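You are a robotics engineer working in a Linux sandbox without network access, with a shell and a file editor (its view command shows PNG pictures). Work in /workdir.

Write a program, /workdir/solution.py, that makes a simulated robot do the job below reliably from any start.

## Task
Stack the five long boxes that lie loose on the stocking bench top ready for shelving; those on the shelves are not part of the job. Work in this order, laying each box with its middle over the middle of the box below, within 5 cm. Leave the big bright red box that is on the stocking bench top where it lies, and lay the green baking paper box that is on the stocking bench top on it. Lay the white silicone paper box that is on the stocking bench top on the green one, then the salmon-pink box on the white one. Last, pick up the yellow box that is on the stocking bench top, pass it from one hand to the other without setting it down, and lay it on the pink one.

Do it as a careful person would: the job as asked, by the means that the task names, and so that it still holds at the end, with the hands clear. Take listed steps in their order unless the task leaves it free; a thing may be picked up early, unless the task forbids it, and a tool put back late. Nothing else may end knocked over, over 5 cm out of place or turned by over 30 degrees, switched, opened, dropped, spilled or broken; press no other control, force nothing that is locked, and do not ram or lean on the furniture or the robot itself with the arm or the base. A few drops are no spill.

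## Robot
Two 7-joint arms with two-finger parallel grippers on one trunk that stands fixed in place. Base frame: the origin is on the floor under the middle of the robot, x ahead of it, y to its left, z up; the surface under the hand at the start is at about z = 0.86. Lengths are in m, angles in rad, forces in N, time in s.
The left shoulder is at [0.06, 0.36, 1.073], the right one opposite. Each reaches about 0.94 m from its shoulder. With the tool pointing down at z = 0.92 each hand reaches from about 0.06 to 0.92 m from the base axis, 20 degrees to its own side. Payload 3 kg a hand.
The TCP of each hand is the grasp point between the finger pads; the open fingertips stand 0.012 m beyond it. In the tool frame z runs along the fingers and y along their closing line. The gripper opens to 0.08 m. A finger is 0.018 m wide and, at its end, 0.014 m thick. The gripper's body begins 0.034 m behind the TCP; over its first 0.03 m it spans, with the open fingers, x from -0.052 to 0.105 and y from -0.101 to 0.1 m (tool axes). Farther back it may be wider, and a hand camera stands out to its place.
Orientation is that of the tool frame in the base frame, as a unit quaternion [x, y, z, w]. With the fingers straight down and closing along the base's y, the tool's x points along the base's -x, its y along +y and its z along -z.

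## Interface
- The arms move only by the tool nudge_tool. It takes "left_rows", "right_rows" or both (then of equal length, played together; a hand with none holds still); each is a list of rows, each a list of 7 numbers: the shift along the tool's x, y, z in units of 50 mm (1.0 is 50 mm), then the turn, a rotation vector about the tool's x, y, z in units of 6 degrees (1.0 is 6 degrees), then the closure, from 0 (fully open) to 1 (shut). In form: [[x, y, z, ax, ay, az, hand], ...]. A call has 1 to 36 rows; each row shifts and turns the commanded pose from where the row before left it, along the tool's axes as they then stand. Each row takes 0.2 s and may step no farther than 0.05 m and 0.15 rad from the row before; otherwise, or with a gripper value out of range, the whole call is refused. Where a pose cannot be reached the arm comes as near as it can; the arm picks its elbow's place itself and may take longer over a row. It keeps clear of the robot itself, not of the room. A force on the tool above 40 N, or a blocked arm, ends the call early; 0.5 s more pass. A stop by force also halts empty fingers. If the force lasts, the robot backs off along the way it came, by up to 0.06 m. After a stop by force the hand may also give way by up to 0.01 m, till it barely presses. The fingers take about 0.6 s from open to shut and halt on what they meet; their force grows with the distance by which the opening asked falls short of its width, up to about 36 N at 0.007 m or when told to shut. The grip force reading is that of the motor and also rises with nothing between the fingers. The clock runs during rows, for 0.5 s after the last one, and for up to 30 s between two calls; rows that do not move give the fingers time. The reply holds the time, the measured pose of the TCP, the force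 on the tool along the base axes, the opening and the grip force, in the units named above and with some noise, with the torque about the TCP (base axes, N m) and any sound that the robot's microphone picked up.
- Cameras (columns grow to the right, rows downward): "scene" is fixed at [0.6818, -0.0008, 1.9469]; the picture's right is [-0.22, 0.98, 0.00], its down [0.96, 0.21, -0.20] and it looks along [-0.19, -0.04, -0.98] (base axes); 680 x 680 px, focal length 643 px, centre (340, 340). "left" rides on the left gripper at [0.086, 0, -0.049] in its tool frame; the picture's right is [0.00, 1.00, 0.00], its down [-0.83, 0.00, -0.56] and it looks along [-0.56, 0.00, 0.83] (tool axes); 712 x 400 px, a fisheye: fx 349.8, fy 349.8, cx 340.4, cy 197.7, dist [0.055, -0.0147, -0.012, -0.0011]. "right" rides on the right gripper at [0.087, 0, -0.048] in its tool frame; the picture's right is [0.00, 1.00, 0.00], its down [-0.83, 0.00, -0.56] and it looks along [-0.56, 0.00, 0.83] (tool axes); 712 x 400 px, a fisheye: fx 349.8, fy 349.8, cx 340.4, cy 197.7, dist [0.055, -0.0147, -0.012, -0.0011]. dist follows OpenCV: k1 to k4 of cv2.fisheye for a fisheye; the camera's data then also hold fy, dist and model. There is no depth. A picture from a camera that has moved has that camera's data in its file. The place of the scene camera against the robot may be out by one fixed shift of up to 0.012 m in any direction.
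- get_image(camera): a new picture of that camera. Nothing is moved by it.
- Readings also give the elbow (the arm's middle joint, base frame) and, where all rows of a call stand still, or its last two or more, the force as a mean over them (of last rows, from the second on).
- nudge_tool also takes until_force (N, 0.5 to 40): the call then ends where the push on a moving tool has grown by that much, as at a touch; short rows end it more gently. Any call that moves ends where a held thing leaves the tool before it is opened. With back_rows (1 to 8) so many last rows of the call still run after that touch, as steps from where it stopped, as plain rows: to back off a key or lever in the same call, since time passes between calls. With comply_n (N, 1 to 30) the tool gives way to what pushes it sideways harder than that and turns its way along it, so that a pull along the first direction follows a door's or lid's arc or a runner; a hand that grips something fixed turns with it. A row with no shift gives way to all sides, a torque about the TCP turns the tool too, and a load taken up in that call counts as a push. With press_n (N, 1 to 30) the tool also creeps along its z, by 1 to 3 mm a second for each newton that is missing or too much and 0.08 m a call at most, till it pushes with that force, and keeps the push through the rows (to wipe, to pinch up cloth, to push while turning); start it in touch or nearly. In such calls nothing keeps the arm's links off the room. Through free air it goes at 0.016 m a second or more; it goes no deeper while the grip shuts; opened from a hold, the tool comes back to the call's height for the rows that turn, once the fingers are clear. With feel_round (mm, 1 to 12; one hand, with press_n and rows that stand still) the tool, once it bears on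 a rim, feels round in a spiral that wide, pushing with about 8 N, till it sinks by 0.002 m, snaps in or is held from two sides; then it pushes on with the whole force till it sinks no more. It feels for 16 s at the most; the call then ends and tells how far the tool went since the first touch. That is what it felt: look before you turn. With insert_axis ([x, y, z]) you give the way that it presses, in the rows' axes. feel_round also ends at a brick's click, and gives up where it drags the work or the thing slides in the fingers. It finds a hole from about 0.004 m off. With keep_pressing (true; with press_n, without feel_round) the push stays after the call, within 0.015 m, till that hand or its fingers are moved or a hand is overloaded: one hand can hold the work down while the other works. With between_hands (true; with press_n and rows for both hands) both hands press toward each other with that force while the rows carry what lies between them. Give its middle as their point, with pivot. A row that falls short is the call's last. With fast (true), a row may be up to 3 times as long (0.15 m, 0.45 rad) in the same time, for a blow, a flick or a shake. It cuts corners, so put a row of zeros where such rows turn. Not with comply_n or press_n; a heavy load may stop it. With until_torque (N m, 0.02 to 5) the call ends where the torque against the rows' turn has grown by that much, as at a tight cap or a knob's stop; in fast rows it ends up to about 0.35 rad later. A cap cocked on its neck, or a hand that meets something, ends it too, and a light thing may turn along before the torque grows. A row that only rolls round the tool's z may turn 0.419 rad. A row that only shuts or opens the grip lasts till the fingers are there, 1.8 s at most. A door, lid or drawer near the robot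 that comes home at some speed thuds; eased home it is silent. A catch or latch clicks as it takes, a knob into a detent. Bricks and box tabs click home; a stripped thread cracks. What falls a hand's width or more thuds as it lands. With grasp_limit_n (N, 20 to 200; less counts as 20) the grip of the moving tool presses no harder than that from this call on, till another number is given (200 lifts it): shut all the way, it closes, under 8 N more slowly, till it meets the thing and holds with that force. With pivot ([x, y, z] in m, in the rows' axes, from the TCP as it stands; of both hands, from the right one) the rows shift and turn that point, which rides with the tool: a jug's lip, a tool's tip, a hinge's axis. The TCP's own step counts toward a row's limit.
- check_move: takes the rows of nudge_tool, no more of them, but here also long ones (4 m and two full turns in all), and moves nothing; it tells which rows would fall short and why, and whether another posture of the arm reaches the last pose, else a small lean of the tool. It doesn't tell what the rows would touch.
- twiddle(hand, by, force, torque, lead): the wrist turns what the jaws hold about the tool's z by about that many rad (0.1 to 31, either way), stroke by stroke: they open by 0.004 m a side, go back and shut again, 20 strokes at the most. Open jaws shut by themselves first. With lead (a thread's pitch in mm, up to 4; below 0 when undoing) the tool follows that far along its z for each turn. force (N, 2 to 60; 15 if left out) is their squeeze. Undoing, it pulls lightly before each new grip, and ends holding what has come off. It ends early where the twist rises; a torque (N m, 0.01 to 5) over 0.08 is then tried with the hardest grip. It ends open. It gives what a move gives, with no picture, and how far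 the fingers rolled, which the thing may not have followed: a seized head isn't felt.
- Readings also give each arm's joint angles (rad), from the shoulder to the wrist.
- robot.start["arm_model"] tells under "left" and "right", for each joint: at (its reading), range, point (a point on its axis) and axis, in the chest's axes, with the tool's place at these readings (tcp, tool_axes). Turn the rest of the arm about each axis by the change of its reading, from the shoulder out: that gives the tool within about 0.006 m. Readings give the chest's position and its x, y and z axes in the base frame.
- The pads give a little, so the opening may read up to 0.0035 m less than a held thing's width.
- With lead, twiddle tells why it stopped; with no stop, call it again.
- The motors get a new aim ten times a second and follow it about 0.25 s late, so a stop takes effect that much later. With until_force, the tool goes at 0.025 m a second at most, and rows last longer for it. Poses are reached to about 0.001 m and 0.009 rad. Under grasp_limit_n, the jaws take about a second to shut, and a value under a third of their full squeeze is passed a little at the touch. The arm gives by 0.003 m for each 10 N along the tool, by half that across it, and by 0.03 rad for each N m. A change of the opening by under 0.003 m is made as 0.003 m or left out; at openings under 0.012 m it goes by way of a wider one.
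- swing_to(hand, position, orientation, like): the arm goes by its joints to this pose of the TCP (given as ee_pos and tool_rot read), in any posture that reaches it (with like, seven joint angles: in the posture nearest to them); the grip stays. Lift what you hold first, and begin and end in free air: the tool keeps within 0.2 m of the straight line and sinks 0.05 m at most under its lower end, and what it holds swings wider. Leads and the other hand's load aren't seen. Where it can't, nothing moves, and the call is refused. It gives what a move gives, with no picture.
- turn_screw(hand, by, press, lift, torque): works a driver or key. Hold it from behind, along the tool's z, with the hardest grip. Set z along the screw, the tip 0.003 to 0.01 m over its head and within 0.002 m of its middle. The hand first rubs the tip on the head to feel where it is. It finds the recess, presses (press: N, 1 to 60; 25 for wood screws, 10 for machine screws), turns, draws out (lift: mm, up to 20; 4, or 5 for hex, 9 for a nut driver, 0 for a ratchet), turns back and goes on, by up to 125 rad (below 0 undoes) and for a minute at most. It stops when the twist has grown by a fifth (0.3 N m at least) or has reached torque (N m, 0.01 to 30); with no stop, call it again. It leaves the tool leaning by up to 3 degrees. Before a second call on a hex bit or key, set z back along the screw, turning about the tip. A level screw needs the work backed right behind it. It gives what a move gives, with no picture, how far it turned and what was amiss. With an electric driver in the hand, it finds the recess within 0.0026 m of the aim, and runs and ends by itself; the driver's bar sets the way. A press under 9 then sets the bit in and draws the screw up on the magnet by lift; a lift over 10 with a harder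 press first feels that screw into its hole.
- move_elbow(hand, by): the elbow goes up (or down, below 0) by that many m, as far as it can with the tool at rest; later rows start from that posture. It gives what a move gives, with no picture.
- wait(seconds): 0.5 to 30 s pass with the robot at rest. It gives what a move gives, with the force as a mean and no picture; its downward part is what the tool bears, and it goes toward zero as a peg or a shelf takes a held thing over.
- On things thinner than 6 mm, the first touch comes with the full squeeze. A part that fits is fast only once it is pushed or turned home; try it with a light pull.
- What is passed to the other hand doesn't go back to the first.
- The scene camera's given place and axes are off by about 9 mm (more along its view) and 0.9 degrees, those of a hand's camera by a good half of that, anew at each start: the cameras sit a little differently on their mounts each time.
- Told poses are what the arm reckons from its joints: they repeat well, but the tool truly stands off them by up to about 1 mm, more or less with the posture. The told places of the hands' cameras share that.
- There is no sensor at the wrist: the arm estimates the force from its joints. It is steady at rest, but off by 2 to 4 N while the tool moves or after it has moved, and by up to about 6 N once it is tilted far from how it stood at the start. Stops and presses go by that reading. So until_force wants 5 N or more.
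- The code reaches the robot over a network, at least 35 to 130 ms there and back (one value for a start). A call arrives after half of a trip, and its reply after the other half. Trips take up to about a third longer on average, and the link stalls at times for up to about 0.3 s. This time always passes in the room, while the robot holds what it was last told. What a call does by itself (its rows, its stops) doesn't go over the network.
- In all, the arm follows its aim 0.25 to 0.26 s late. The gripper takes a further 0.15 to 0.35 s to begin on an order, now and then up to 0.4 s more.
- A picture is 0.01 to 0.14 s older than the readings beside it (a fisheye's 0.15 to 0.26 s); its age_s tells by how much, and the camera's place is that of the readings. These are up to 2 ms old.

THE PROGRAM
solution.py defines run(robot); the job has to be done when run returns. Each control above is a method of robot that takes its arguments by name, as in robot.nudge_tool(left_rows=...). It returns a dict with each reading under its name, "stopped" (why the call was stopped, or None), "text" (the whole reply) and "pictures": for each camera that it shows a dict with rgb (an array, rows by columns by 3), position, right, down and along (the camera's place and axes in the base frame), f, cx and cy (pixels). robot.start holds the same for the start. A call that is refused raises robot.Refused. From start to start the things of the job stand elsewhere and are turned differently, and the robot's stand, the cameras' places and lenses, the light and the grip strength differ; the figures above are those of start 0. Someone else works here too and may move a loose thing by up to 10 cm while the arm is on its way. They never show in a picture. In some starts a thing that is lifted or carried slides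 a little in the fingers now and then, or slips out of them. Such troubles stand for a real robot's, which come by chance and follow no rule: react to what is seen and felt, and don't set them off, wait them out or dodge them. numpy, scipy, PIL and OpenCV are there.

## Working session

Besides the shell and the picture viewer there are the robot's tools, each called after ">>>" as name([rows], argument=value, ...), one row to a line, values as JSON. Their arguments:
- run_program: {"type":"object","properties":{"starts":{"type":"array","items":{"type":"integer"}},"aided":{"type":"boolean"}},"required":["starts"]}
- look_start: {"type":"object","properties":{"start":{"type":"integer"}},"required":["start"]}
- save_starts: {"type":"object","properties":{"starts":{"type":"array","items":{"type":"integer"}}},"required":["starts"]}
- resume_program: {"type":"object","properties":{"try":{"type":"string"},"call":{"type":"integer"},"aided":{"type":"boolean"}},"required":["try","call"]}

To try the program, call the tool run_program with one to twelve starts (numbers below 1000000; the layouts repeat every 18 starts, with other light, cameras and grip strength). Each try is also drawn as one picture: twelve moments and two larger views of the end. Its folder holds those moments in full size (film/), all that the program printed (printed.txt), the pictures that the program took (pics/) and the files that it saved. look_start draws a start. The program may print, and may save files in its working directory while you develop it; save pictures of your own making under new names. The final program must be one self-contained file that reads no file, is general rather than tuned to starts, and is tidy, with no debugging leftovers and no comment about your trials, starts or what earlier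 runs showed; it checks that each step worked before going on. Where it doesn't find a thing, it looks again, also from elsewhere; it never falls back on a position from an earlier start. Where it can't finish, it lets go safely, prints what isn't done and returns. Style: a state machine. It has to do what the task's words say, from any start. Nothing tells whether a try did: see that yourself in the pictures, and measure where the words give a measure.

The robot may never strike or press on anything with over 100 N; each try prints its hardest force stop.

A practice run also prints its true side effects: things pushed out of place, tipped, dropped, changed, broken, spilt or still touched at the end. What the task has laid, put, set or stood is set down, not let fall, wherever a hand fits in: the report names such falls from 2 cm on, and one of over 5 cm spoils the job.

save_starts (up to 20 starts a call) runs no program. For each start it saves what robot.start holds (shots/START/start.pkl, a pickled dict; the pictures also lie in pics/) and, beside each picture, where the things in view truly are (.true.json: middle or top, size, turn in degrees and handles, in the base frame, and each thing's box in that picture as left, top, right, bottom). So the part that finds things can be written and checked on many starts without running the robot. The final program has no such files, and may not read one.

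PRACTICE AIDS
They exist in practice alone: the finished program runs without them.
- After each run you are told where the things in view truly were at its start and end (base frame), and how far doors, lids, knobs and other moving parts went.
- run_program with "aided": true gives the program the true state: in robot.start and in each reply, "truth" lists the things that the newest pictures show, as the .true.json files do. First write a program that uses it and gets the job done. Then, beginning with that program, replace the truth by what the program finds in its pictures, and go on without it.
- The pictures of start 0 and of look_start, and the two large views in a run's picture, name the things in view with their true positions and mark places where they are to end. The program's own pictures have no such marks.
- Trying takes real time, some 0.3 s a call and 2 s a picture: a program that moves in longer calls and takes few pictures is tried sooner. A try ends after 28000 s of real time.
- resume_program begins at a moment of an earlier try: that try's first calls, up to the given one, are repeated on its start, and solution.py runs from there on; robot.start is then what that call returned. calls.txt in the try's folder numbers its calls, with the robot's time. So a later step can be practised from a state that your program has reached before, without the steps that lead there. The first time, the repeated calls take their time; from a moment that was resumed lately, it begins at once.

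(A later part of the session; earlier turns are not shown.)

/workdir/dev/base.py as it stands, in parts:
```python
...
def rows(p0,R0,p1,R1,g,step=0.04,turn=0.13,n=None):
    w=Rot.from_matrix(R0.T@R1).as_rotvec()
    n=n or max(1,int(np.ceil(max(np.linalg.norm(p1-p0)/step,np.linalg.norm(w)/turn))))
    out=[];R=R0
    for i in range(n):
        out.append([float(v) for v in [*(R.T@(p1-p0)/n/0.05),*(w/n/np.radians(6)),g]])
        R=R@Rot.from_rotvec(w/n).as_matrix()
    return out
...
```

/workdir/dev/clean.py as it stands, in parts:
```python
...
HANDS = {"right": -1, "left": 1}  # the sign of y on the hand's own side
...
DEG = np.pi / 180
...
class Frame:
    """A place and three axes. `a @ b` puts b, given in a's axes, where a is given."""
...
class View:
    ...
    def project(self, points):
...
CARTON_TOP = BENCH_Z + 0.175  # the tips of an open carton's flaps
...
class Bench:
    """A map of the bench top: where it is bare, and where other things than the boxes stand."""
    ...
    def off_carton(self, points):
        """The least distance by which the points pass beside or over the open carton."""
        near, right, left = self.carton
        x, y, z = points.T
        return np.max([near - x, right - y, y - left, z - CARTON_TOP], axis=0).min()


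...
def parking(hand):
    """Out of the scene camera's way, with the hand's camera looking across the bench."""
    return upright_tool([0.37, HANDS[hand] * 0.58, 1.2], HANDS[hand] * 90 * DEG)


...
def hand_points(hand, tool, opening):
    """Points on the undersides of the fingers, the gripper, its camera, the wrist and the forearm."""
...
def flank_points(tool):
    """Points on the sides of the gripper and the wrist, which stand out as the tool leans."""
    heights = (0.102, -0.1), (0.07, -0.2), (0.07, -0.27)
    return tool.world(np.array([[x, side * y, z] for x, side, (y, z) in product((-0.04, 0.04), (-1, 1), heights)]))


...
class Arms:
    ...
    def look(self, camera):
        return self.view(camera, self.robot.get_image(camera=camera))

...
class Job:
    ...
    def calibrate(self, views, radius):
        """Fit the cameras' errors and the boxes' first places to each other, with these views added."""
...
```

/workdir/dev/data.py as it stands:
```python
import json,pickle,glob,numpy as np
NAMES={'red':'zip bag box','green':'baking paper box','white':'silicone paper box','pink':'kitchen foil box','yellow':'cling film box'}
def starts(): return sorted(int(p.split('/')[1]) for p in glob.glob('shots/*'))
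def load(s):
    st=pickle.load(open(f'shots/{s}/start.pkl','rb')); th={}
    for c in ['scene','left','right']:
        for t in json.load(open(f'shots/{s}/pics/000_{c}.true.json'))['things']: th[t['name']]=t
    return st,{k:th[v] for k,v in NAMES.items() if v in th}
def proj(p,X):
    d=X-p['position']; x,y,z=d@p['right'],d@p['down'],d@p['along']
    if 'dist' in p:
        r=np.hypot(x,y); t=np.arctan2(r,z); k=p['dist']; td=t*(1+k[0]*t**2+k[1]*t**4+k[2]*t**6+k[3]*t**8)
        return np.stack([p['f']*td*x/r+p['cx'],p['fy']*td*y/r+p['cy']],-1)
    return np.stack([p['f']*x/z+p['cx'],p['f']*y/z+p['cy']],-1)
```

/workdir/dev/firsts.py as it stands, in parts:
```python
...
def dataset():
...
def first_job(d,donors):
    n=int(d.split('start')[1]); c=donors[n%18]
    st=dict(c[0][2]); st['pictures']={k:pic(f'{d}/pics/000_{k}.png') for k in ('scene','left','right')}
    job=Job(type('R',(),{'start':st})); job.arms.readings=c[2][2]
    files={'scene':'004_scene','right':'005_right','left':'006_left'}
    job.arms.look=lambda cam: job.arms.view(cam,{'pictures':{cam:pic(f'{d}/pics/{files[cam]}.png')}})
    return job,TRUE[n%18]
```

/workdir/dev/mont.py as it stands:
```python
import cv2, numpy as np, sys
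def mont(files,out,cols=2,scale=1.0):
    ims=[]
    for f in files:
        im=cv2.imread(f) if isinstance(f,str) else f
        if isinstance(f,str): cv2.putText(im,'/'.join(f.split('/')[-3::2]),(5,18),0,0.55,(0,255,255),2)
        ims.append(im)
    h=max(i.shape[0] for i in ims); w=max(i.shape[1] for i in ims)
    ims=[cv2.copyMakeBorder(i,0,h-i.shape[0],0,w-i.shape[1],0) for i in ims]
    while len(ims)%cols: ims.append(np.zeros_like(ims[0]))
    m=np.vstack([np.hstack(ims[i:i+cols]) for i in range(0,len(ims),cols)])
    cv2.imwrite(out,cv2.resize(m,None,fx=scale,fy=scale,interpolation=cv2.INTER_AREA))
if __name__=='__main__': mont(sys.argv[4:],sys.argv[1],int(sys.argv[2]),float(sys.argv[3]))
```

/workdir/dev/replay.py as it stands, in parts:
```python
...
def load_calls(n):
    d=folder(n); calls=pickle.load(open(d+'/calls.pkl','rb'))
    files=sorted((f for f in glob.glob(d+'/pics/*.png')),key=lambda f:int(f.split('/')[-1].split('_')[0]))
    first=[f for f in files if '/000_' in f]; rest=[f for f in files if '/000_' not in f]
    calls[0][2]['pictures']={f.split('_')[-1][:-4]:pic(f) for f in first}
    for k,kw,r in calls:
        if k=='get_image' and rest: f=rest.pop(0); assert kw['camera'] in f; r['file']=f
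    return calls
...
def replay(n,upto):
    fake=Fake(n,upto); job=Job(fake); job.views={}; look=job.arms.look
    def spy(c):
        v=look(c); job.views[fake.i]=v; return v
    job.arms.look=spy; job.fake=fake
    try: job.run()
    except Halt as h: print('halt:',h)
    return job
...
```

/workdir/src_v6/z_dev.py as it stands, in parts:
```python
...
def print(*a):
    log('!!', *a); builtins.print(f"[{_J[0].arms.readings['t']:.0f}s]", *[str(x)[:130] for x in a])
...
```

>>> run_program(starts=[830025,1429,313,720005,230011,421], aided=true)

```text
start 830025: the program ran to its end; ended at 779 s after 422 calls; force stops 0; side effects: none; picture: runs/089_start830025/film.png
truly, at the start (base frame, m): baking paper box middle [0.434, -0.414, 0.889], turned 84.0 degrees; zip bag box middle [0.551, -0.31, 0.891], turned -94.0 degrees; silicone paper box middle [0.736, -0.342, 0.885], turned -92.0 degrees; kitchen foil box middle [0.755, 0.08, 0.888], turned -90.0 degrees; cling film box middle [0.504, 0.144, 0.885], turned -82.0 degrees
truly, at the end (base frame, m): baking paper box middle [0.552, -0.31, 0.951], turned 86.0 degrees; zip bag box middle [0.551, -0.31, 0.891], turned -94.0 degrees; silicone paper box middle [0.552, -0.309, 1.004], turned -94.0 degrees; kitchen foil box middle [0.552, -0.308, 1.057], turned -94.0 degrees; cling film box middle [0.552, -0.308, 1.109], turned -94.0 degrees; sponge middle [0.52, 0.55, 0.876]; ink pad middle [0.52, 0.4, 0.868], turned -90.0 degrees
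truly, parts that move: top bench drawer slides from 0 (shut) to 400 (open) mm: 0 at the start, 0 to 0 on the way, 0 at the end; front carton flap turns from 0 (shut) to 150 (open) degrees: 128 at the start, 128 to 128.1 on the way, 128.1 at the end; clear key slides from 0 (shut) to 4 (open) mm: -0 at the start, -0 to -0 on the way, -0 at the end; middle bench drawer slides from 0 (shut) to 400 (open) mm: 0 at the start, 0 to 0 on the way, 0 at the end; left cupboard door turns from 0 (shut) to 105 (open) degrees: 0 at the start, 0 to 0 on the way, 0 at the end; right cupboard door turns from 0 (shut) to 105 (open) degrees: 0 at the start, 0 to 0 on the way, 0 at the end; right carton flap turns from 0 (shut) to 150 (open) degrees: 112 at the start, 112 to 112 on the way, 112 at the end; left carton flap turns from 0 (shut) to 150 (open) degrees: 108 at the start, 108 to 108 on the way, 108 at the end
[102s] Setback in aim: the right hand did not get there: stopped in row 6 (right hand): the held thing left the tool; the commanded pose 
[142s] Setback in aim: the right hand did not get there: stopped in row 7 (right hand): the held thing left the tool; the commanded pose 
[212s] Setback in aim: the right hand did not get there: stopped in row 10 (right hand): the held thing left the tool; the commanded pose
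[322s] Setback in lay: the right hand did not get there: injected in row 4 of 10
[385s] Setback in lay: the right hand did not get there: injected in row 1 of 19
[415s] Setback in grasp: the yellow box sat badly in the fingers
[442s] Setback in lay: the right hand did not get there: injected in row 12 of 21
[552s] Setback in aim: the right hand did not get there: stopped in row 18 (right hand): the held thing left the tool; the commanded pose
[619s] Setback in lay: the right hand did not get there: stopped in row 7 (right hand): the held thing left the tool; the commanded pose 
[733s] Setback in grasp: the yellow box sat badly in the fingers
[779s] The five boxes are stacked.

start 1429: the program ran to its end; ended at 558 s after 299 calls; force stops 0; side effects: carton front was changed; foil spare was dropped, not set down; bench box was dropped, not set down; picture: runs/089_start1429/film.png
truly, at the start (base frame, m): baking paper box middle [0.397, -0.354, 0.889], turned -89.0 degrees; zip bag box middle [0.543, -0.29, 0.891], turned -90.0 degrees; silicone paper box middle [0.645, -0.387, 0.885], turned 101.0 degrees; kitchen foil box middle [0.655, 0.08, 0.888], turned -90.0 degrees; cling film box middle [0.444, 0.012, 0.885], turned -178.0 degrees; front carton flap middle [0.794, 0.055, 1.007], turned to 128.0 degrees (shut 0.0, open 150.0); handle bag roll middle [0.879, 0.057, 0.935], turned -90.0 degrees; handle bag roll middle [0.852, 0.057, 0.89], turned -90.0 degrees; right carton flap middle [0.905, -0.119, 1.01], turned to 112.0 degrees (shut 0.0, open 150.0); delivery note middle [0.61, 0.27, 0.86], turned -94.0 degrees; rubber stamp middle [0.73, 0.265, 0.899], turned -82.0 degrees; open carton middle [0.905, 0.055, 0.916], turned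 -90.0 degrees; handle bag roll middle [0.931, 0.055, 0.935], turned -90.0 degrees; left carton flap middle [0.905, 0.226, 1.011], turned to 108.0 degrees (shut 0.0, open 150.0); back carton flap middle [1.0, 0.055, 1.016], turned to 102.0 degrees (shut 0.0, open 150.0)
truly, at the end (base frame, m): baking paper box middle [0.543, -0.291, 0.951], turned -90.0 degrees; zip bag box middle [0.543, -0.29, 0.891], turned -90.0 degrees; silicone paper box middle [0.542, -0.291, 1.004], turned 90.0 degrees; kitchen foil box middle [0.545, -0.291, 1.057], turned 91.0 degrees; cling film box middle [0.541, -0.292, 1.109], turned 90.0 degrees; sponge middle [0.42, 0.55, 0.876]; ink pad middle [0.42, 0.4, 0.868], turned -90.0 degrees; kitchen scale middle [0.655, 0.605, 0.869], turned 0.0 degrees
truly, parts that move: front carton flap turns from 0 (shut) to 150 (open) degrees: 128 at the start, 128 to 149.8 on the way, 149.8 at the end; right carton flap turns from 0 (shut) to 150 (open) degrees: 112 at the start, 112 to 112 on the way, 112 at the end; left carton flap turns from 0 (shut) to 150 (open) degrees: 108 at the start, 108 to 108 on the way, 108 at the end; back carton flap turns from 0 (shut) to 150 (open) degrees: 102 at the start, 101.7 to 102 on the way, 101.7 at the end; clear key slides from 0 (shut) to 4 (open) mm: -0 at the start, -0 to -0 on the way, -0 at the end; station power switch turns from -12 (shut) to 12 (open) degrees: 12 at the start, 12 to 12 on the way, 12 at the end; print key slides from 0 (shut) to 4 (open) mm: -0 at the start, -0 to -0 on the way, -0 at the end; kitchen scale tare button slides from 0 (shut) to 2 (open) mm: -0 at the start, -0 to -0 on the way, -0 at the end
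[163s] Setback in aim: the right hand did not get there: injected in row 8 of 23
[346s] Setback in lay: the right hand did not get there: injected in row 7 of 12
[504s] Setback in lay: the right hand did not get there: injected in row 5 of 13
[558s] The five boxes are stacked.

start 313: the program ran to its end; ended at 528 s after 292 calls; force stops 4, the hardest at 40 N; side effects: box red was pushed out of place; picture: runs/089_start313/film.png
truly, at the start (base frame, m): baking paper box middle [0.397, -0.354, 0.889], turned -89.0 degrees; zip bag box middle [0.543, -0.29, 0.891], turned -90.0 degrees; silicone paper box middle [0.645, -0.387, 0.885], turned 101.0 degrees; kitchen foil box middle [0.655, 0.08, 0.888], turned -90.0 degrees; cling film box middle [0.444, 0.012, 0.885], turned -178.0 degrees; front carton flap middle [0.794, 0.055, 1.007], turned to 128.0 degrees (shut 0.0, open 150.0); delivery note middle [0.61, 0.27, 0.86], turned -94.0 degrees; rubber stamp middle [0.73, 0.265, 0.899], turned -82.0 degrees
truly, at the end (base frame, m): baking paper box middle [0.497, -0.327, 0.951], turned -90.0 degrees; zip bag box middle [0.497, -0.329, 0.891], turned -90.0 degrees; silicone paper box middle [0.497, -0.328, 1.004], turned 90.0 degrees; kitchen foil box middle [0.496, -0.327, 1.057], turned -90.0 degrees; cling film box middle [0.496, -0.326, 1.109], turned -90.0 degrees; sponge middle [0.42, 0.55, 0.876]; ink pad middle [0.42, 0.4, 0.868], turned -90.0 degrees; kitchen scale middle [0.655, 0.605, 0.869], turned 0.0 degrees
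truly, parts that move: front carton flap turns from 0 (shut) to 150 (open) degrees: 128 at the start, 128 to 128.1 on the way, 128.1 at the end; right carton flap turns from 0 (shut) to 150 (open) degrees: 112 at the start, 112 to 112 on the way, 112 at the end; left carton flap turns from 0 (shut) to 150 (open) degrees: 108 at the start, 108 to 108 on the way, 108 at the end; clear key slides from 0 (shut) to 4 (open) mm: -0 at the start, -0 to -0 on the way, -0 at the end
[72s] Setback in aim: the right hand did not get there: stopped in row 5 (right hand): the held thing left the tool; the commanded pose 
[112s] Setback in lay: the right hand did not get there: injected in row 4 of 10
[134s] Setback in pull: the green box would not be drawn aside: stopped in row 2 (right hand): the force on the tool passed its limit at 
[195s] Setback in lay: the right hand did not get there: injected in row 3 of 10
[214s] Setback in pull: the green box would not be drawn aside: stopped in row 3 (right hand): the force on the tool passed its limit at 
[232s] Setback in pull: the green box would not be drawn aside: stopped in row 1 (right hand): the force on the tool passed its limit at 
[416s] Setback in aim: the right hand did not get there: injected in row 11 of 23
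[483s] Setback in grasp: the yellow box sat badly in the fingers
[528s] The five boxes are stacked.

start 720005: the program ran to its end; ended at 533 s after 295 calls; force stops 0; side effects: bench box was dropped, not set down; picture: runs/089_start720005/film.png
truly, at the start (base frame, m): baking paper box middle [0.447, -0.324, 0.889], turned 110.0 degrees; zip bag box middle [0.593, -0.29, 0.891], turned -90.0 degrees; silicone paper box middle [0.759, -0.269, 0.885], turned 89.0 degrees; kitchen foil box middle [0.705, 0.08, 0.888], turned -90.0 degrees; cling film box middle [0.498, 0.028, 0.885], turned -40.0 degrees; front carton flap middle [0.844, 0.055, 1.007], turned to 128.0 degrees (shut 0.0, open 150.0); delivery note middle [0.66, 0.27, 0.86], turned -94.0 degrees; rubber stamp middle [0.78, 0.265, 0.899], turned -82.0 degrees; handle bag roll middle [0.902, 0.057, 0.89], turned -90.0 degrees; handle bag roll middle [0.929, 0.057, 0.935], turned -90.0 degrees; right carton flap middle [0.955, -0.119, 1.01], turned to 112.0 degrees (shut 0.0, open 150.0)
truly, at the end (base frame, m): baking paper box middle [0.593, -0.29, 0.95], turned 90.0 degrees; zip bag box middle [0.593, -0.29, 0.891], turned -90.0 degrees; silicone paper box middle [0.592, -0.291, 1.004], turned 90.0 degrees; kitchen foil box middle [0.592, -0.285, 1.057], turned -90.0 degrees; cling film box middle [0.592, -0.285, 1.109], turned -90.0 degrees; sponge middle [0.47, 0.55, 0.876]; ink pad middle [0.47, 0.4, 0.868], turned -90.0 degrees
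truly, parts that move: front carton flap turns from 0 (shut) to 150 (open) degrees: 128 at the start, 128 to 128.1 on the way, 128.1 at the end; right carton flap turns from 0 (shut) to 150 (open) degrees: 112 at the start, 112 to 112 on the way, 112 at the end; back carton flap turns from 0 (shut) to 150 (open) degrees: 102 at the start, 102 to 102 on the way, 102 at the end; left carton flap turns from 0 (shut) to 150 (open) degrees: 108 at the start, 108 to 108 on the way, 108 at the end; clear key slides from 0 (shut) to 4 (open) mm: -0 at the start, -0 to -0 on the way, -0 at the end; print key slides from 0 (shut) to 4 (open) mm: -0 at the start, -0 to -0 on the way, -0 at the end; station power switch turns from -12 (shut) to 12 (open) degrees: 12 at the start, 12 to 12 on the way, 12 at the end
[116s] Setback in grasp: the white box sat badly in the fingers
[145s] Setback in grasp: the white box sat badly in the fingers
[199s] Setback in aim: the right hand did not get there: stopped in row 4 (right hand): the held thing left the tool; the commanded pose 
[254s] Setback in grasp: the pink box sat badly in the fingers
[349s] Setback in aim: the right hand did not get there: injected in row 6 of 25
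[400s] Setback in aim: the right hand did not get there: stopped in row 14 (right hand): the held thing left the tool; the commanded pose
[440s] Setback in lay: the right hand did not get there: injected in row 3 of 13
[480s] Setback in lay: the right hand did not get there: injected in row 4 of 13
[533s] The five boxes are stacked.

start 230011: the program ran to its end; ended at 402 s after 240 calls; force stops 0; side effects: foil spare was dropped, not set down; picture: runs/089_start230011/film.png
truly, at the start (base frame, m): baking paper box middle [0.397, -0.354, 0.889], turned -89.0 degrees; zip bag box middle [0.543, -0.29, 0.891], turned -90.0 degrees; silicone paper box middle [0.645, -0.387, 0.885], turned 101.0 degrees; kitchen foil box middle [0.655, 0.08, 0.888], turned -90.0 degrees; cling film box middle [0.444, 0.012, 0.885], turned -178.0 degrees; front carton flap middle [0.794, 0.055, 1.007], turned to 128.0 degrees (shut 0.0, open 150.0)
truly, at the end (base frame, m): baking paper box middle [0.529, -0.308, 0.951], turned -84.0 degrees; zip bag box middle [0.53, -0.308, 0.891], turned -84.0 degrees; silicone paper box middle [0.528, -0.309, 1.004], turned 96.0 degrees; kitchen foil box middle [0.526, -0.31, 1.057], turned -83.0 degrees; cling film box middle [0.526, -0.312, 1.109], turned -83.0 degrees; sponge middle [0.42, 0.55, 0.876]; ink pad middle [0.42, 0.4, 0.868], turned -90.0 degrees; kitchen scale middle [0.655, 0.605, 0.869], turned 0.0 degrees
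truly, parts that move: front carton flap turns from 0 (shut) to 150 (open) degrees: 128 at the start, 128 to 128 on the way, 128 at the end; right carton flap turns from 0 (shut) to 150 (open) degrees: 112 at the start, 112 to 112 on the way, 112 at the end; left carton flap turns from 0 (shut) to 150 (open) degrees: 108 at the start, 108 to 108 on the way, 108 at the end; clear key slides from 0 (shut) to 4 (open) mm: -0 at the start, -0 to -0 on the way, -0 at the end; print key slides from 0 (shut) to 4 (open) mm: -0 at the start, -0 to -0 on the way, -0 at the end; station power switch turns from -12 (shut) to 12 (open) degrees: 12 at the start, 12 to 12 on the way, 12 at the end
[156s] Setback in aim: the right hand did not get there: injected in row 13 of 23
[217s] Setback in lay: the right hand did not get there: injected in row 4 of 13
[278s] Setback in lay: the right hand did not get there: injected in row 4 of 13
[402s] The five boxes are stacked.

start 421: the program ran to its end; ended at 857 s after 471 calls; force stops 0; side effects: box white was dropped, not set down; picture: runs/089_start421/film.png
truly, at the start (base frame, m): baking paper box middle [0.397, -0.354, 0.889], turned -89.0 degrees; zip bag box middle [0.543, -0.29, 0.891], turned -90.0 degrees; silicone paper box middle [0.645, -0.387, 0.885], turned 101.0 degrees; kitchen foil box middle [0.655, 0.08, 0.888], turned -90.0 degrees; cling film box middle [0.444, 0.012, 0.885], turned -178.0 degrees; front carton flap middle [0.794, 0.055, 1.007], turned to 128.0 degrees (shut 0.0, open 150.0); handle bag roll middle [0.879, 0.057, 0.935], turned -90.0 degrees; handle bag roll middle [0.852, 0.057, 0.89], turned -90.0 degrees; delivery note middle [0.61, 0.27, 0.86], turned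 -94.0 degrees; rubber stamp middle [0.73, 0.265, 0.899], turned -82.0 degrees; right carton flap middle [0.905, -0.119, 1.01], turned to 112.0 degrees (shut 0.0, open 150.0); open carton middle [0.905, 0.055, 0.916], turned -90.0 degrees; handle bag roll middle [0.905, 0.055, 0.89], turned -90.0 degrees; handle bag roll middle [0.931, 0.055, 0.935], turned -90.0 degrees; left carton flap middle [0.905, 0.226, 1.011], turned to 108.0 degrees (shut 0.0, open 150.0); back carton flap middle [1.0, 0.055, 1.016], turned to 102.0 degrees (shut 0.0, open 150.0)
truly, at the end (base frame, m): baking paper box middle [0.524, -0.26, 0.95], turned -83.0 degrees; zip bag box middle [0.525, -0.26, 0.891], turned -82.0 degrees; silicone paper box middle [0.523, -0.25, 1.004], turned 97.0 degrees; kitchen foil box middle [0.523, -0.251, 1.057], turned -83.0 degrees; cling film box middle [0.524, -0.253, 1.109], turned -83.0 degrees; sponge middle [0.42, 0.55, 0.876]; ink pad middle [0.42, 0.4, 0.868], turned -90.0 degrees; kitchen scale middle [0.655, 0.605, 0.869], turned 0.0 degrees
truly, parts that move: front carton flap turns from 0 (shut) to 150 (open) degrees: 128 at the start, 128 to 128.1 on the way, 128.1 at the end; right carton flap turns from 0 (shut) to 150 (open) degrees: 112 at the start, 112 to 112 on the way, 112 at the end; left carton flap turns from 0 (shut) to 150 (open) degrees: 108 at the start, 108 to 108 on the way, 108 at the end; back carton flap turns from 0 (shut) to 150 (open) degrees: 102 at the start, 102 to 102 on the way, 102 at the end; clear key slides from 0 (shut) to 4 (open) mm: -0 at the start, -0 to -0 on the way, -0 at the end; station power switch turns from -12 (shut) to 12 (open) degrees: 12 at the start, 12 to 12 on the way, 12 at the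 end; print key slides from 0 (shut) to 4 (open) mm: -0 at the start, -0 to -0 on the way, -0 at the end; top bench drawer slides from 0 (shut) to 400 (open) mm: 0 at the start, 0 to 0 on the way, 0 at the end
[136s] Setback in lay: the right hand did not get there: injected in row 6 of 11
[166s] Setback in lay: the left hand did not get there: injected in row 12 of 18
[268s] Setback in lay: the right hand did not get there: injected in row 5 of 10
[334s] Setback in verify: the white box does not lie where it was laid
[552s] Setback in pass: the left hand met something on its way to the yellow box
[602s] Setback in pass: the left hand met something on its way to the yellow box
[660s] Setback in pass: the left hand met something on its way to the yellow box
[710s] Setback in pass: the left hand met something on its way to the yellow box
[762s] Setback in pass: the right hand met something on its way to the yellow box
[857s] The five boxes are stacked.
```

```bash
cd /workdir; grep -H "meddling" runs/089_*/log.txt | cut -c1-170; echo; python3 - <<'E'
import pickle
c=pickle.load(open('runs/089_start1429/calls.pkl','rb')); last=None
for i,(k,kw,r) in enumerate(c):
    for t in r.get('truth') or []:
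        if t['name']=='front carton flap':
            s=t['centre']
            if s!=last: print(i,k,r.get('t'),s,r.get('left_ee_pos'),r.get('right_ee_pos')); last=s
E
echo; grep -n "" runs/089_start1429/log.txt | sed -n '/FELL pink/,+14p' | head -22 | cut -c1-250; echo; sed -n '/^plan.*yellow/,$p' runs/089_start421/log.txt | grep -v "^survey\|^recover\|^verify" | head -32 | cut -c1-235
```

```text
runs/089_start1429/log.txt:   MOVED by meddling before sight: green by [-0.046  0.018] 0 deg, call 42
runs/089_start230011/log.txt:   MOVED by meddling before sight: red by [-0.013 -0.018] 6 deg, call 26
runs/089_start313/log.txt:   MOVED by meddling before sight: red by [-0.048 -0.04 ] 0 deg, call 26
runs/089_start421/log.txt:   MOVED by meddling before sight: red by [-0.02   0.031] 7 deg, call 26
runs/089_start720005/log.txt:   meddling fell short the right hand did not get there: stopped in row 5 (right hand): the held thing left the tool; the commanded pose is n
runs/089_start720005/log.txt:   MOVED by meddling before sight: white by [ 0.001 -0.002] -0 deg, call 44
runs/089_start830025/log.txt:   MOVED by meddling before sight: yellow by [-0.045 -0.045] -8 deg, call 25

0 start 0.0 [0.794, 0.055, 1.007] [0.5857, 0.0137, 1.1303] [0.4829, -0.4185, 1.1539]
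108 nudge_tool 192.8 [0.806, 0.053, 0.995] [0.6728, -0.0319, 0.9441] [0.3709, -0.5799, 1.2011]

34:   FELL pink {'centre': [0.667, -0.05, 0.887], 'yaw': -93.0, 'tilt': 90}
35:!! Setback in aim: the right hand did not get there: injected in row 8 of 23
36:recover   t166 call98 cpu0.0 
37:survey    t170 call100 cpu1.2 r(0.542,-0.289,0.891,-90,0.0)e[-1,-1,0,0.0,t0] g(0.542,-0.291,0.951,-90,0.0)e[-0,-1,0,0.1,t0] w(0.541,-0.290,1.005,-90,0.0)e[-1,-1,0,0.1,t0] y(0.443,0.014,0.885,2,0.0)e[-1,2,0,0.4,t0] p(0.667,-0.048,0.887,87,0.0)e[2,0
38:plan      t170 call100 cpu0.1 pink right stack c1.9 grip[-1.0, 0.0, 0.023, 0.08, 0.0, 0.0] goal [ 0.541 -0.29   1.058] 90 meet None
39:sight     t176 call102 cpu0.2 p(0.666,-0.052,0.887,87,0.0)e[-2,1,0,-0.3,t90]
40:inspect   t180 call104 cpu0.8 pink FELL? tilt 90 -> roll [0.51 0.13] by left [(1, 0.21), (0, -0.01)]
41:sight     t190 call107 cpu0.3 p(0.670,-0.053,0.887,86,0.0)e[-3,-3,0,-0.6,t90]
42:grasp     t201 call114 cpu0.4 held p(0.672,-0.047,0.911,87,0.6)e[3,-0,-6,0.5,t90] F17.5 q[0.691, 0.716, -0.164, 1.401, 0.12, 1.035, -1.126]
43:   stop call 118 stopped in row 12 (left hand): the force on the tool changed by as much as was asked; the  at [0.5301, 0.1511, 0.9045] F [0.2, 0.3, -1.5]
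44:roll      t225 call123 cpu0.4 p(0.520,0.180,0.887,-15,0.0)e[1,-5,0,1.0,t0]
45:verify    t226 call125 cpu0.1 p(0.517,0.182,0.887,-16,0.0)e[-2,-4,0,0.2,t0]
46:plan      t226 call125 cpu0.0 pink right stack c0.9 grip[1.0, 0.0, 0.023, 0.08, 0.0, 0.0] goal [ 0.541 -0.29   1.058] -90 meet None
47:sight     t235 call128 cpu0.3 p(0.518,0.187,0.887,-15,0.0)e[-2,1,0,0.5,t0]
48:inspect   t252 call134 cpu0.3 pink FELL? tilt 0 -> stack [(1, -0.01), (0, -0.0), (-1, 0.0), (0, 0.0)]

plan      t522 call287 cpu0.1 yellow right stack c4.3 grip[-1.0, 0.047, 0.018, 0.08, 14.0, 0.0] goal [ 0.523 -0.252  1.11 ] 97 meet [0.44 0.16 0.96]
sight     t526 call289 cpu0.2 y(0.443,0.013,0.885,2,0.0)e[-1,1,0,0.3,t0]
grasp     t537 call296 cpu0.5 held y(0.444,0.012,0.914,2,0.1)e[0,-0,-1,0.2,t0] F20.4 q[0.974, 0.052, -0.129, 2.492, -0.389, 0.456, 1.147]
!! Setback in pass: the left hand met something on its way to the yellow box
   stop call 309 stopped in row 9 (right hand): the force on the tool changed by as much as was asked; the  at [0.4194, 0.0954, 0.8908] F [-1.1, 0.3, -3.3]
lay       t568 call311 cpu0.2 y(0.420,0.140,0.885,90,0.0)e[-4,1,0,0.0,t0]
plan      t570 call313 cpu0.0 y(0.420,0.144,0.885,90,0.0)e[0,1,0,-0.1,t0]
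plan      t575 call315 cpu0.1 yellow right stack c3.2 grip[1.0, 0.047, 0.018, 0.08, 14.0, 0.0] goal [ 0.523 -0.252  1.11 ] -83 meet [0.44 0.16 0.96]
sight     t581 call317 cpu0.2 y(0.420,0.143,0.885,-90,0.0)e[1,-1,0,-0.1,t0]
grasp     t592 call324 cpu0.4 held y(0.421,0.146,0.914,-90,0.4)e[-2,-0,-1,0.0,t0] F20.5 q[0.803, 0.243, 0.084, 2.231, 0.272, 0.503, -0.916]
!! Setback in pass: the left hand met something on its way to the yellow box
   stop call 337 stopped in row 10 (right hand): the force on the tool changed by as much as was asked; the at [0.4214, 0.0937, 0.8914] F [-0.5, 0.0, -3.2]
lay       t618 call339 cpu0.2 y(0.420,0.140,0.885,-90,0.0)e[3,-2,0,-0.0,t0]
plan      t620 call341 cpu0.0 y(0.422,0.142,0.885,-90,0.0)e[1,0,0,0.1,t0]
plan      t626 call344 cpu0.1 yellow right stack c3.2 grip[1.0, 0.047, 0.018, 0.08, 14.0, 0.0] goal [ 0.523 -0.252  1.11 ] -83 meet [0.44 0.16 0.96]
sight     t632 call346 cpu0.2 y(0.422,0.143,0.885,-90,0.0)e[0,0,0,0.1,t0]
grasp     t635 call348 cpu0.6 y(0.422,0.143,0.885,-90,0.0)e[0,0,0,0.1,t0]
sight     t638 call350 cpu0.2 y(0.422,0.142,0.885,-90,0.0)e[1,-0,0,0.1,t0]
grasp     t649 call357 cpu0.4 held y(0.422,0.147,0.915,-90,0.1)e[-3,-0,-4,0.2,t1] F20.9 q[0.787, 0.239, 0.099, 2.236, 0.283, 0.494, -0.932]
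!! Setback in pass: the left hand met something on its way to the yellow box
   stop call 370 stopped in row 10 (right hand): the force on the tool changed by as much as was asked; the at [0.4197, 0.0937, 0.8883] F [0.0, 0.8, -4.2]
lay       t676 call372 cpu0.1 y(0.420,0.140,0.885,-90,0.0)e[4,-1,0,-0.0,t0]
plan      t678 call374 cpu0.0 y(0.421,0.143,0.885,-90,0.0)e[1,-0,0,-0.3,t0]
plan      t683 call376 cpu0.1 yellow right stack c3.2 grip[1.0, 0.047, 0.018, 0.08, 14.0, 0.0] goal [ 0.523 -0.252  1.11 ] -83 meet [0.44 0.16 0.96]
sight     t688 call378 cpu0.2 y(0.421,0.144,0.885,-90,0.0)e[0,-0,0,-0.3,t0]
grasp     t700 call385 cpu0.4 held y(0.423,0.147,0.914,-91,0.2)e[-3,-0,-1,-0.7,t0] F19.9 q[0.857, 0.246, 0.03, 2.227, 0.298, 0.497, -0.925]
!! Setback in pass: the left hand met something on its way to the yellow box
   stop call 398 stopped in row 10 (right hand): the force on the tool changed by as much as was asked; the at [0.4224, 0.0949, 0.8915] F [-1.5, 0.8, -2.3]
lay       t726 call400 cpu0.2 y(0.420,0.140,0.885,-90,0.0)e[3,-3,0,-0.0,t0]
plan      t728 call402 cpu0.0 y(0.423,0.142,0.885,-90,0.0)e[1,-0,0,0.3,t0]
plan      t733 call404 cpu0.1 yellow left stack c3.2 grip[-1.0, 0.047, 0.018, 0.08, 14.0, 0.0] goal [ 0.523 -0.252  1.11 ] -83 meet [0.44 0.16 0.96]
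sight     t738 call406 cpu0.2 y(0.425,0.143,0.885,-90,0.0)e[0,2,0,0.1,t0]
```

```bash
cd /workdir/dev; python3 - <<'E'
from replay import *
c=load_calls('89:421')
for i in list(range(297,304))+list(range(326,331))+list(range(414,424)):
    k,kw,r=c[i]
    if k=='nudge_tool':
        h='left' if 'left_rows' in kw else 'right'
        print(i,h,len(kw[h+'_rows']),kw.get('until_force'),r[h+'_ee_pos'],r[h+'_joint angles'],r['stopped'],'|',[l[:230] for l in r['text'].split('\n') if 'row' in l or 'short' in l or 'reach' in l][:2])
print([m['range'] for m in c[0][2]['arm_model'].values()][0])
E
sed -n '/^plan      t733/,$p' ../runs/089_start421/log.txt | grep "^plan.*meet\|^pass\|^!!" | cut -c1-200
```

```text
297 right 22 None [0.4396, 0.1108, 0.9606] [0.775, 0.229, 0.098, 2.131, 0.243, 0.609, -0.892] None | []
298 left 2 None [0.3699, 0.5789, 1.2022] [1.784, 0.695, -2.599, 2.272, 0.339, 1.492, -2.525] None | []
299 left 11 None [0.4387, 0.2797, 1.0628] [2.136, 0.902, -2.206, 2.534, 0.918, 1.445, -2.122] None | []
301 left 7 None [0.4392, 0.2161, 1.004] [2.196, 0.904, -2.014, 2.58, 1.082, 1.319, -2.047] None | []
302 left 13 9 [0.4388, 0.2051, 0.9762] [2.85, 0.363, -2.506, 2.663, 0.623, 0.803, -1.698] None | ['left hand out of reach, approached as far as the arm can: row 8 (row 8: the arm would meet the other arm; short by 0.004 m and 0.0 rad)']
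303 left 2 None [0.4388, 0.2052, 0.9763] [2.85, 0.365, -2.506, 2.663, 0.623, 0.803, -1.698] None | []
326 left 2 None [0.3704, 0.5804, 1.1999] [1.775, 0.695, -2.595, 2.276, 0.347, 1.487, -2.532] None | []
327 left 11 None [0.4408, 0.2803, 1.0619] [2.136, 0.897, -2.208, 2.539, 0.93, 1.435, -2.131] None | []
329 left 7 None [0.4411, 0.2142, 1.004] [2.197, 0.902, -2.011, 2.58, 1.091, 1.312, -2.046] None | []
330 left 13 9 [0.4415, 0.2066, 0.986] [2.189, 0.888, -1.951, 2.588, 1.131, 1.271, -2.049] None | ['left hand out of reach, approached as far as the arm can: row 6 (row 6: the arm would meet the other arm; short by 0.004 m and 0.0 rad)']
414 left 5 None [0.4381, 0.2061, 0.9614] [2.131, 0.958, -1.868, 2.604, 1.223, 1.304, -2.105] None | []
415 right 2 None [0.3681, -0.579, 1.2036] [0.429, -0.85, -0.709, 2.253, -0.518, 1.595, -1.667] None | []
416 right 19 None [0.4372, 0.0402, 1.0602] [0.932, -0.065, -0.154, 2.227, 0.23, 0.808, -0.932] None | []
418 right 7 None [0.4373, 0.095, 1.0008] [2.649, -0.777, -1.665, 2.1, -0.831, 0.901, -0.176] None | ['right hand out of reach, approached as far as the arm can: row 6 (row 6: the arm would meet the other arm; short by 0.006 m and 0.0 rad)']
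419 right 14 9 [0.4374, 0.0959, 0.9991] [2.655, -0.778, -1.67, 2.1, -0.833, 0.897, -0.175] None | ['right hand out of reach, approached as far as the arm can: row 2 (row 2: the arm would meet the other arm; short by 0.003 m and 0.0 rad)']
420 right 2 None [0.4374, 0.0958, 0.9991] [2.655, -0.777, -1.67, 2.1, -0.833, 0.897, -0.175] None | []
421 right 6 None [0.4371, 0.0756, 1.0445] [2.52, -0.756, -1.524, 2.112, -0.766, 0.977, -0.218] None | []
422 right 20 None [0.3703, -0.5808, 1.1998] [1.145, -1.471, -0.777, 2.164, -0.969, 2.133, -1.183] None | []
423 left 5 None [0.4184, 0.1856, 0.9365] [2.203, 0.995, -1.808, 2.655, 1.306, 1.272, -2.077] None | []
[[-2.86234, 2.86234], [-1.72788, 1.72788], [-2.86234, 2.86234], [0.10472, 3.03687], [-2.86234, 2.86234], [-0.57596, 3.12414], [-3.64774, 2.07694]]
plan      t733 call404 cpu0.1 yellow left stack c3.2 grip[-1.0, 0.047, 0.018, 0.08, 14.0, 0.0] goal [ 0.523 -0.252  1.11 ] -83 meet [0.44 0.16 0.96]
!! Setback in pass: the right hand met something on its way to the yellow box
plan      t785 call432 cpu0.1 yellow right stack c3.2 grip[1.0, 0.047, 0.018, 0.08, 14.0, 0.0] goal [ 0.523 -0.252  1.11 ] -83 meet [0.44 0.16 0.96]
pass_over t830 call456 cpu0.2 held y(0.439,0.160,0.947,-90,0.1)e[-4,-0,-7,0.2,t0] F20.8 q[2.34, 0.579, -1.979, 2.632, 0.97, 0.958, -1.923]
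!! The five boxes are stacked.
```

```bash
cd /workdir/dev; python3 - <<'E'
from replay import *
job=replay('89:1429',6); b=job.planner.bench; print('carton',np.round(b.carton,3))
c=load_calls('89:1429')
for i in (105,106,108,110,111):
    k,kw,r=c[i]
    if 'left_ee_pos' in r:
        t=Frame(np.array(r['left_ee_pos']),Rotation.from_quat(r['left_tool_rot']).as_matrix())
        pts=hand_points('left',t,0.08)
        print(i,k,r['left_ee_pos'],'yaw',round(t.yaw/DEG),'off',round(b.off_carton(pts),4),'flank',round(b.off_carton(flank_points(t)),4),'elbow',r['left_elbow'],r['left_joint angles'])
print([t for t in c[0][2]['truth'] if 'front' in t['name']])
print(c[107][2]['file'],c[109][2]['file'],c[4][2]['file'],c[3][2]['file'])
v=job.views[3]; im=np.ascontiguousarray(v.lens['rgb'][...,::-1]).copy(); near,r,l=b.carton
u=v.project(np.array([[near,r,CARTON_TOP],[near,min(l,0.6),CARTON_TOP]])); cv2.line(im,*[tuple(np.int32(x).tolist()) for x in u],(255,0,0),1)
a=cv2.imread(c[107][2]['file']); d=cv2.imread(c[109][2]['file'])
cv2.imwrite('a.png',np.hstack([im,cv2.resize(np.vstack([a,d]),(605,680))]))
E
```

```text
halt: limit
carton [ 0.775 -0.13   0.205]
105 nudge_tool [0.3708, 0.58, 1.2002] yaw 90 off 0.3449 flank 0.3347 elbow [-0.0881, 0.4501, 1.35] [0.262, -0.749, -0.628, 2.269, -0.415, 1.52, -1.777]
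106 nudge_tool [0.669, -0.0317, 1.0447] yaw 87 off 0.0397 flank 0.1095 elbow [0.2582, 0.2139, 1.288] [0.695, 0.6, -0.171, 1.281, 0.094, 1.271, -1.103]
108 nudge_tool [0.6728, -0.0319, 0.9441] yaw 87 off -0.0014 flank 0.0092 elbow [0.2732, 0.2041, 1.265] [0.677, 0.689, -0.143, 1.393, 0.101, 1.066, -1.115]
110 nudge_tool [0.6728, -0.0322, 0.8949] yaw 87 off -0.0014 flank -0.0019 elbow [0.2811, 0.1941, 1.2472] [0.695, 0.756, -0.164, 1.415, 0.131, 0.981, -1.131]
111 nudge_tool [0.673, -0.0313, 0.8951] yaw 87 off -0.0016 flank -0.0022 elbow [0.281, 0.194, 1.2479] [0.693, 0.754, -0.164, 1.417, 0.131, 0.981, -1.133]
[{'name': 'front carton flap', 'centre': [0.794, 0.055, 1.007], 'handles': [[0.775, 0.055, 1.035]], 'moves': 'turns', 'axis': [0.0, -1.0, 0.0], 'pivot': [0.821, 0.055, 0.976], 'now': 128.0, 'shut_open': [0.0, 150.0]}]
/workdir/runs/089_start1429/pics/128_left.png /workdir/runs/089_start1429/pics/130_left.png /workdir/runs/089_start1429/pics/005_right.png /workdir/runs/089_start1429/pics/004_scene.png
```

View /workdir/dev/a.png

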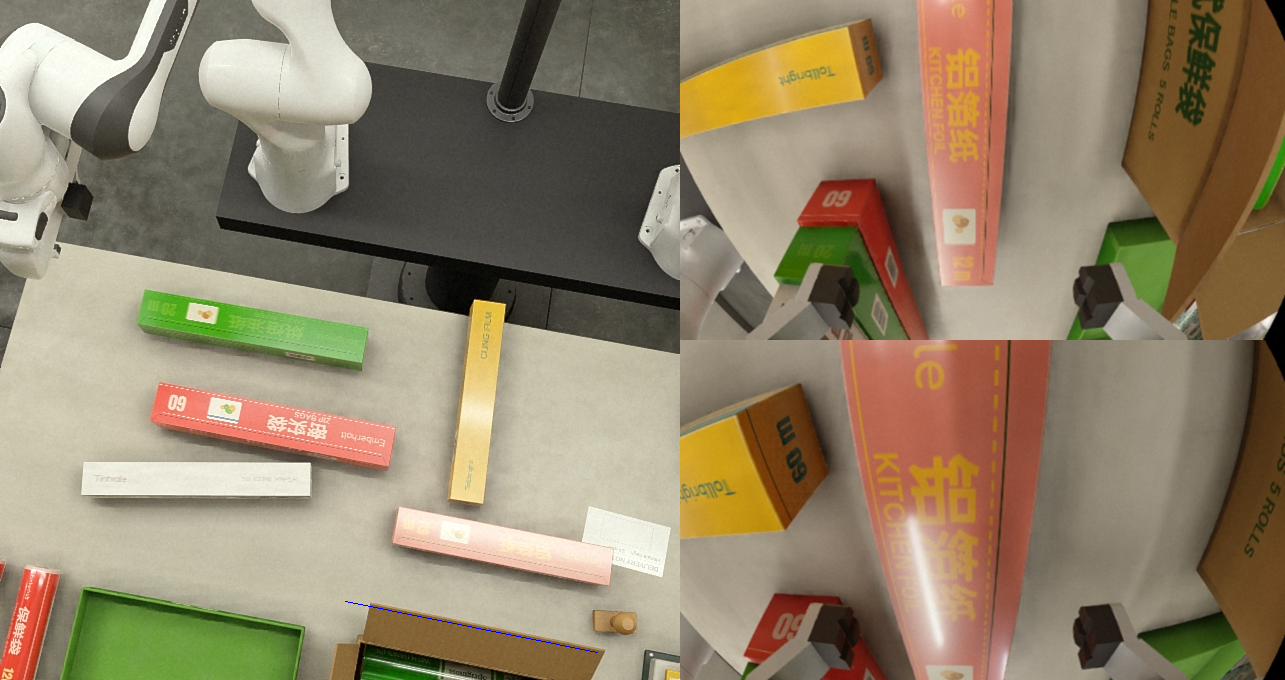

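```bash
cd /workdir/dev; grep -l "met something on its way to the yellow" ../runs/*/printed.txt; grep -n "AWKWARD =" ../src/d_plan.py; sed -n 12,40p ../src/d_plan.py; cat > t_posture.py <<'E'
from replay import *
n=0; rows=[]
for f in sorted(glob.glob('/workdir/runs/*/calls.pkl')):
    if int(f.split('/')[3][:3])<27: continue
    c=pickle.load(open(f,'rb')); n+=1
    meets=[i for i,(k,kw,r) in enumerate(c) if 'meet the other' in r.get('text','')]
    dev={}
    for h in HANDS:
        qs=[(i,np.array(r[h+'_joint angles']),np.array(r[h+'_elbow'])) for i,(k,kw,r) in enumerate(c) if h+'_ee_pos' in r and np.linalg.norm(r[h+'_ee_pos']-parking(h).centre)<0.01]
        if qs:
            i,q,e=max(qs,key=lambda x:np.linalg.norm(x[2]-qs[0][2])); dev[h]=(round(float(np.linalg.norm(e-qs[0][2])),2),i,qs[0][2].round(2).tolist(),e.round(2).tolist(),round(float(np.abs(q-qs[0][1]).max()),1))
    rows.append((f.split('/')[3],meets,dev))
print(n,'meets:',[(r[0],r[1][:3]) for r in rows if r[1]])
for h in HANDS:
    print(h,np.percentile([r[2][h][0] for r in rows if h in r[2]],[25,50,75,90,95,100]))
    for r in sorted(rows,key=lambda r:-r[2].get(h,[0])[0])[:5]: print('  ',r[0],r[2][h])
E
python3 t_posture.py
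cat > t_carton6.py <<'E'
from firsts import *
from multiprocessing import Pool
cv2.setNumThreads(1)
dirs,donors=dataset()
def one(item):
    n,d=item; job,T=first_job(d,donors); v=job.arms.look('scene')
    job.boxes=dict(T); job.first_places=dict(T); job.untouched=set(T)
    job.calibrate([v,*job.first_views,*map(job.arms.look,HANDS)],0.06); b=Bench(v,job.boxes.values())
    return n,(b.carton,T['pink'].centre,job.boxes['pink'].centre)
if __name__=='__main__':
    with Pool(2) as p: res=dict(p.map(one,list(dirs.items()),4))
    pickle.dump(res,open('/workdir/dev/carton6.pkl','wb'))
    for name,k in (('true',1),('seen',2)): print('near - pink x',name,np.round(np.percentile([r[0][0]-r[k][0] for r in res.values()],[0,1,5,25,50,75,95,99,100]),4))
E
OMP_NUM_THREADS=1 OPENBLAS_NUM_THREADS=1 timeout 560 python3 t_carton6.py
```

```text
../runs/089_start421/printed.txt
15:AWKWARD = 4.5           # the cost from which a grip is better avoided
LAY_HEIGHT = 0.04       # of a box over its goal, as it comes in from the side
SIGHT_HEIGHT = 0.15     # of the TCP over its place on a box, for a look at that box
ROLL_LEAN = 34 * DEG    # of a box on its edge; any more, and the gripper's body meets the bench
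AWKWARD = 4.5           # the cost from which a grip is better avoided


@dataclass(frozen=True)
class Grip:
    """How a hand takes a box from above, with its fingers on the long sides."""
    way: int            # whether the hand's camera lies along the box's axis (1) or against it (-1)
    offset: float       # of the fingers from the box's middle, towards the camera
    depth: float        # of the TCP under the box's top
    opening: float      # of the fingers before they shut
    tilt: float = 0.0   # of the wrist towards the camera
    lean: float = 0.0   # of the wrist across the box; the pads then hold by their edges, so only near the middle

    def tool(self, box):
        axes = turn([self.lean, 0, 0]) @ np.diag([self.way, -self.way, -1]) @ turn([0, -self.tilt, 0])
        return box @ Frame(np.array([self.way * self.offset, 0, box.half[2] - self.depth]), axes)

    def shut(self):
        return replace(self, lean=0.0)

    @property
    def cost(self):
        return (30 * abs(self.offset) + 100 * (0.023 - self.depth) + 60 * (FULL_OPENING - self.opening)
                + 5 * abs(self.tilt) + 14 * abs(self.lean))


144 meets: [('089_start421', [302, 330, 363])]
right [0.03   0.065  0.1425 0.19   0.2885 0.37  ]
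   042_start312 (0.37, 326, [-0.09, -0.46, 1.34], [0.14, -0.17, 1.33], 1.8)
   042_start319 (0.34, 125, [-0.08, -0.41, 1.37], [0.15, -0.16, 1.31], 1.8)
   089_start421 (0.31, 422, [-0.08, -0.43, 1.36], [-0.01, -0.67, 1.16], 1.0)
   041_start1 (0.3, 68, [-0.08, -0.44, 1.35], [-0.01, -0.67, 1.16], 0.9)
   042_start310 (0.3, 293, [-0.07, -0.4, 1.37], [-0.04, -0.64, 1.2], 2.8)
left [0.02 0.06 0.1  0.23 0.27 0.44]
   039_start0 (0.44, 443, [-0.09, 0.45, 1.35], [0.22, 0.15, 1.27], 2.3)
   089_start830025 (0.42, 353, [-0.09, 0.58, 1.27], [0.08, 0.2, 1.36], 1.8)
   089_start720005 (0.39, 193, [-0.09, 0.46, 1.34], [0.16, 0.16, 1.31], 1.7)
   030_start199 (0.36, 110, [-0.09, 0.52, 1.31], [0.07, 0.2, 1.36], 1.8)
   029_start73 (0.35, 169, [-0.09, 0.51, 1.32], [0.08, 0.2, 1.36], 1.8)
near - pink x true [0.115 0.115 0.115 0.115 0.12  0.12  0.12  0.12  0.125]
near - pink x seen [0.1136 0.1141 0.1144 0.1155 0.1181 0.1191 0.1199 0.1206 0.1223]
```

```bash
cd /workdir && ls && wc -l src/* && cat dev/build.sh
```

```text
__pycache__
dev
pics
runs
shots
solution.py
src
src_v1
src_v2
src_v3
src_v4
src_v5
src_v6
start0
   165 src/a_head.py
   465 src/b_vision.py
   264 src/c_body.py
   471 src/d_plan.py
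   588 src/e_job.py
   136 src/z_dev.py
  2089 total
#!/bin/bash
cd /workdir; cat src/[a-e]_*.py > dev/clean.py
if [ "$1" = clean ]; then cp dev/clean.py solution.py; else cat dev/clean.py src/z_dev.py | sed "s/^_INJECT = 0/_INJECT = ${1:-0}/; s/^_MEDDLE = 0/_MEDDLE = ${2:-0}/; s/^_UPSET = 0/_UPSET = ${3:-0}/" > solution.py; fi
python3 -m py_compile solution.py && wc -l solution.py
```

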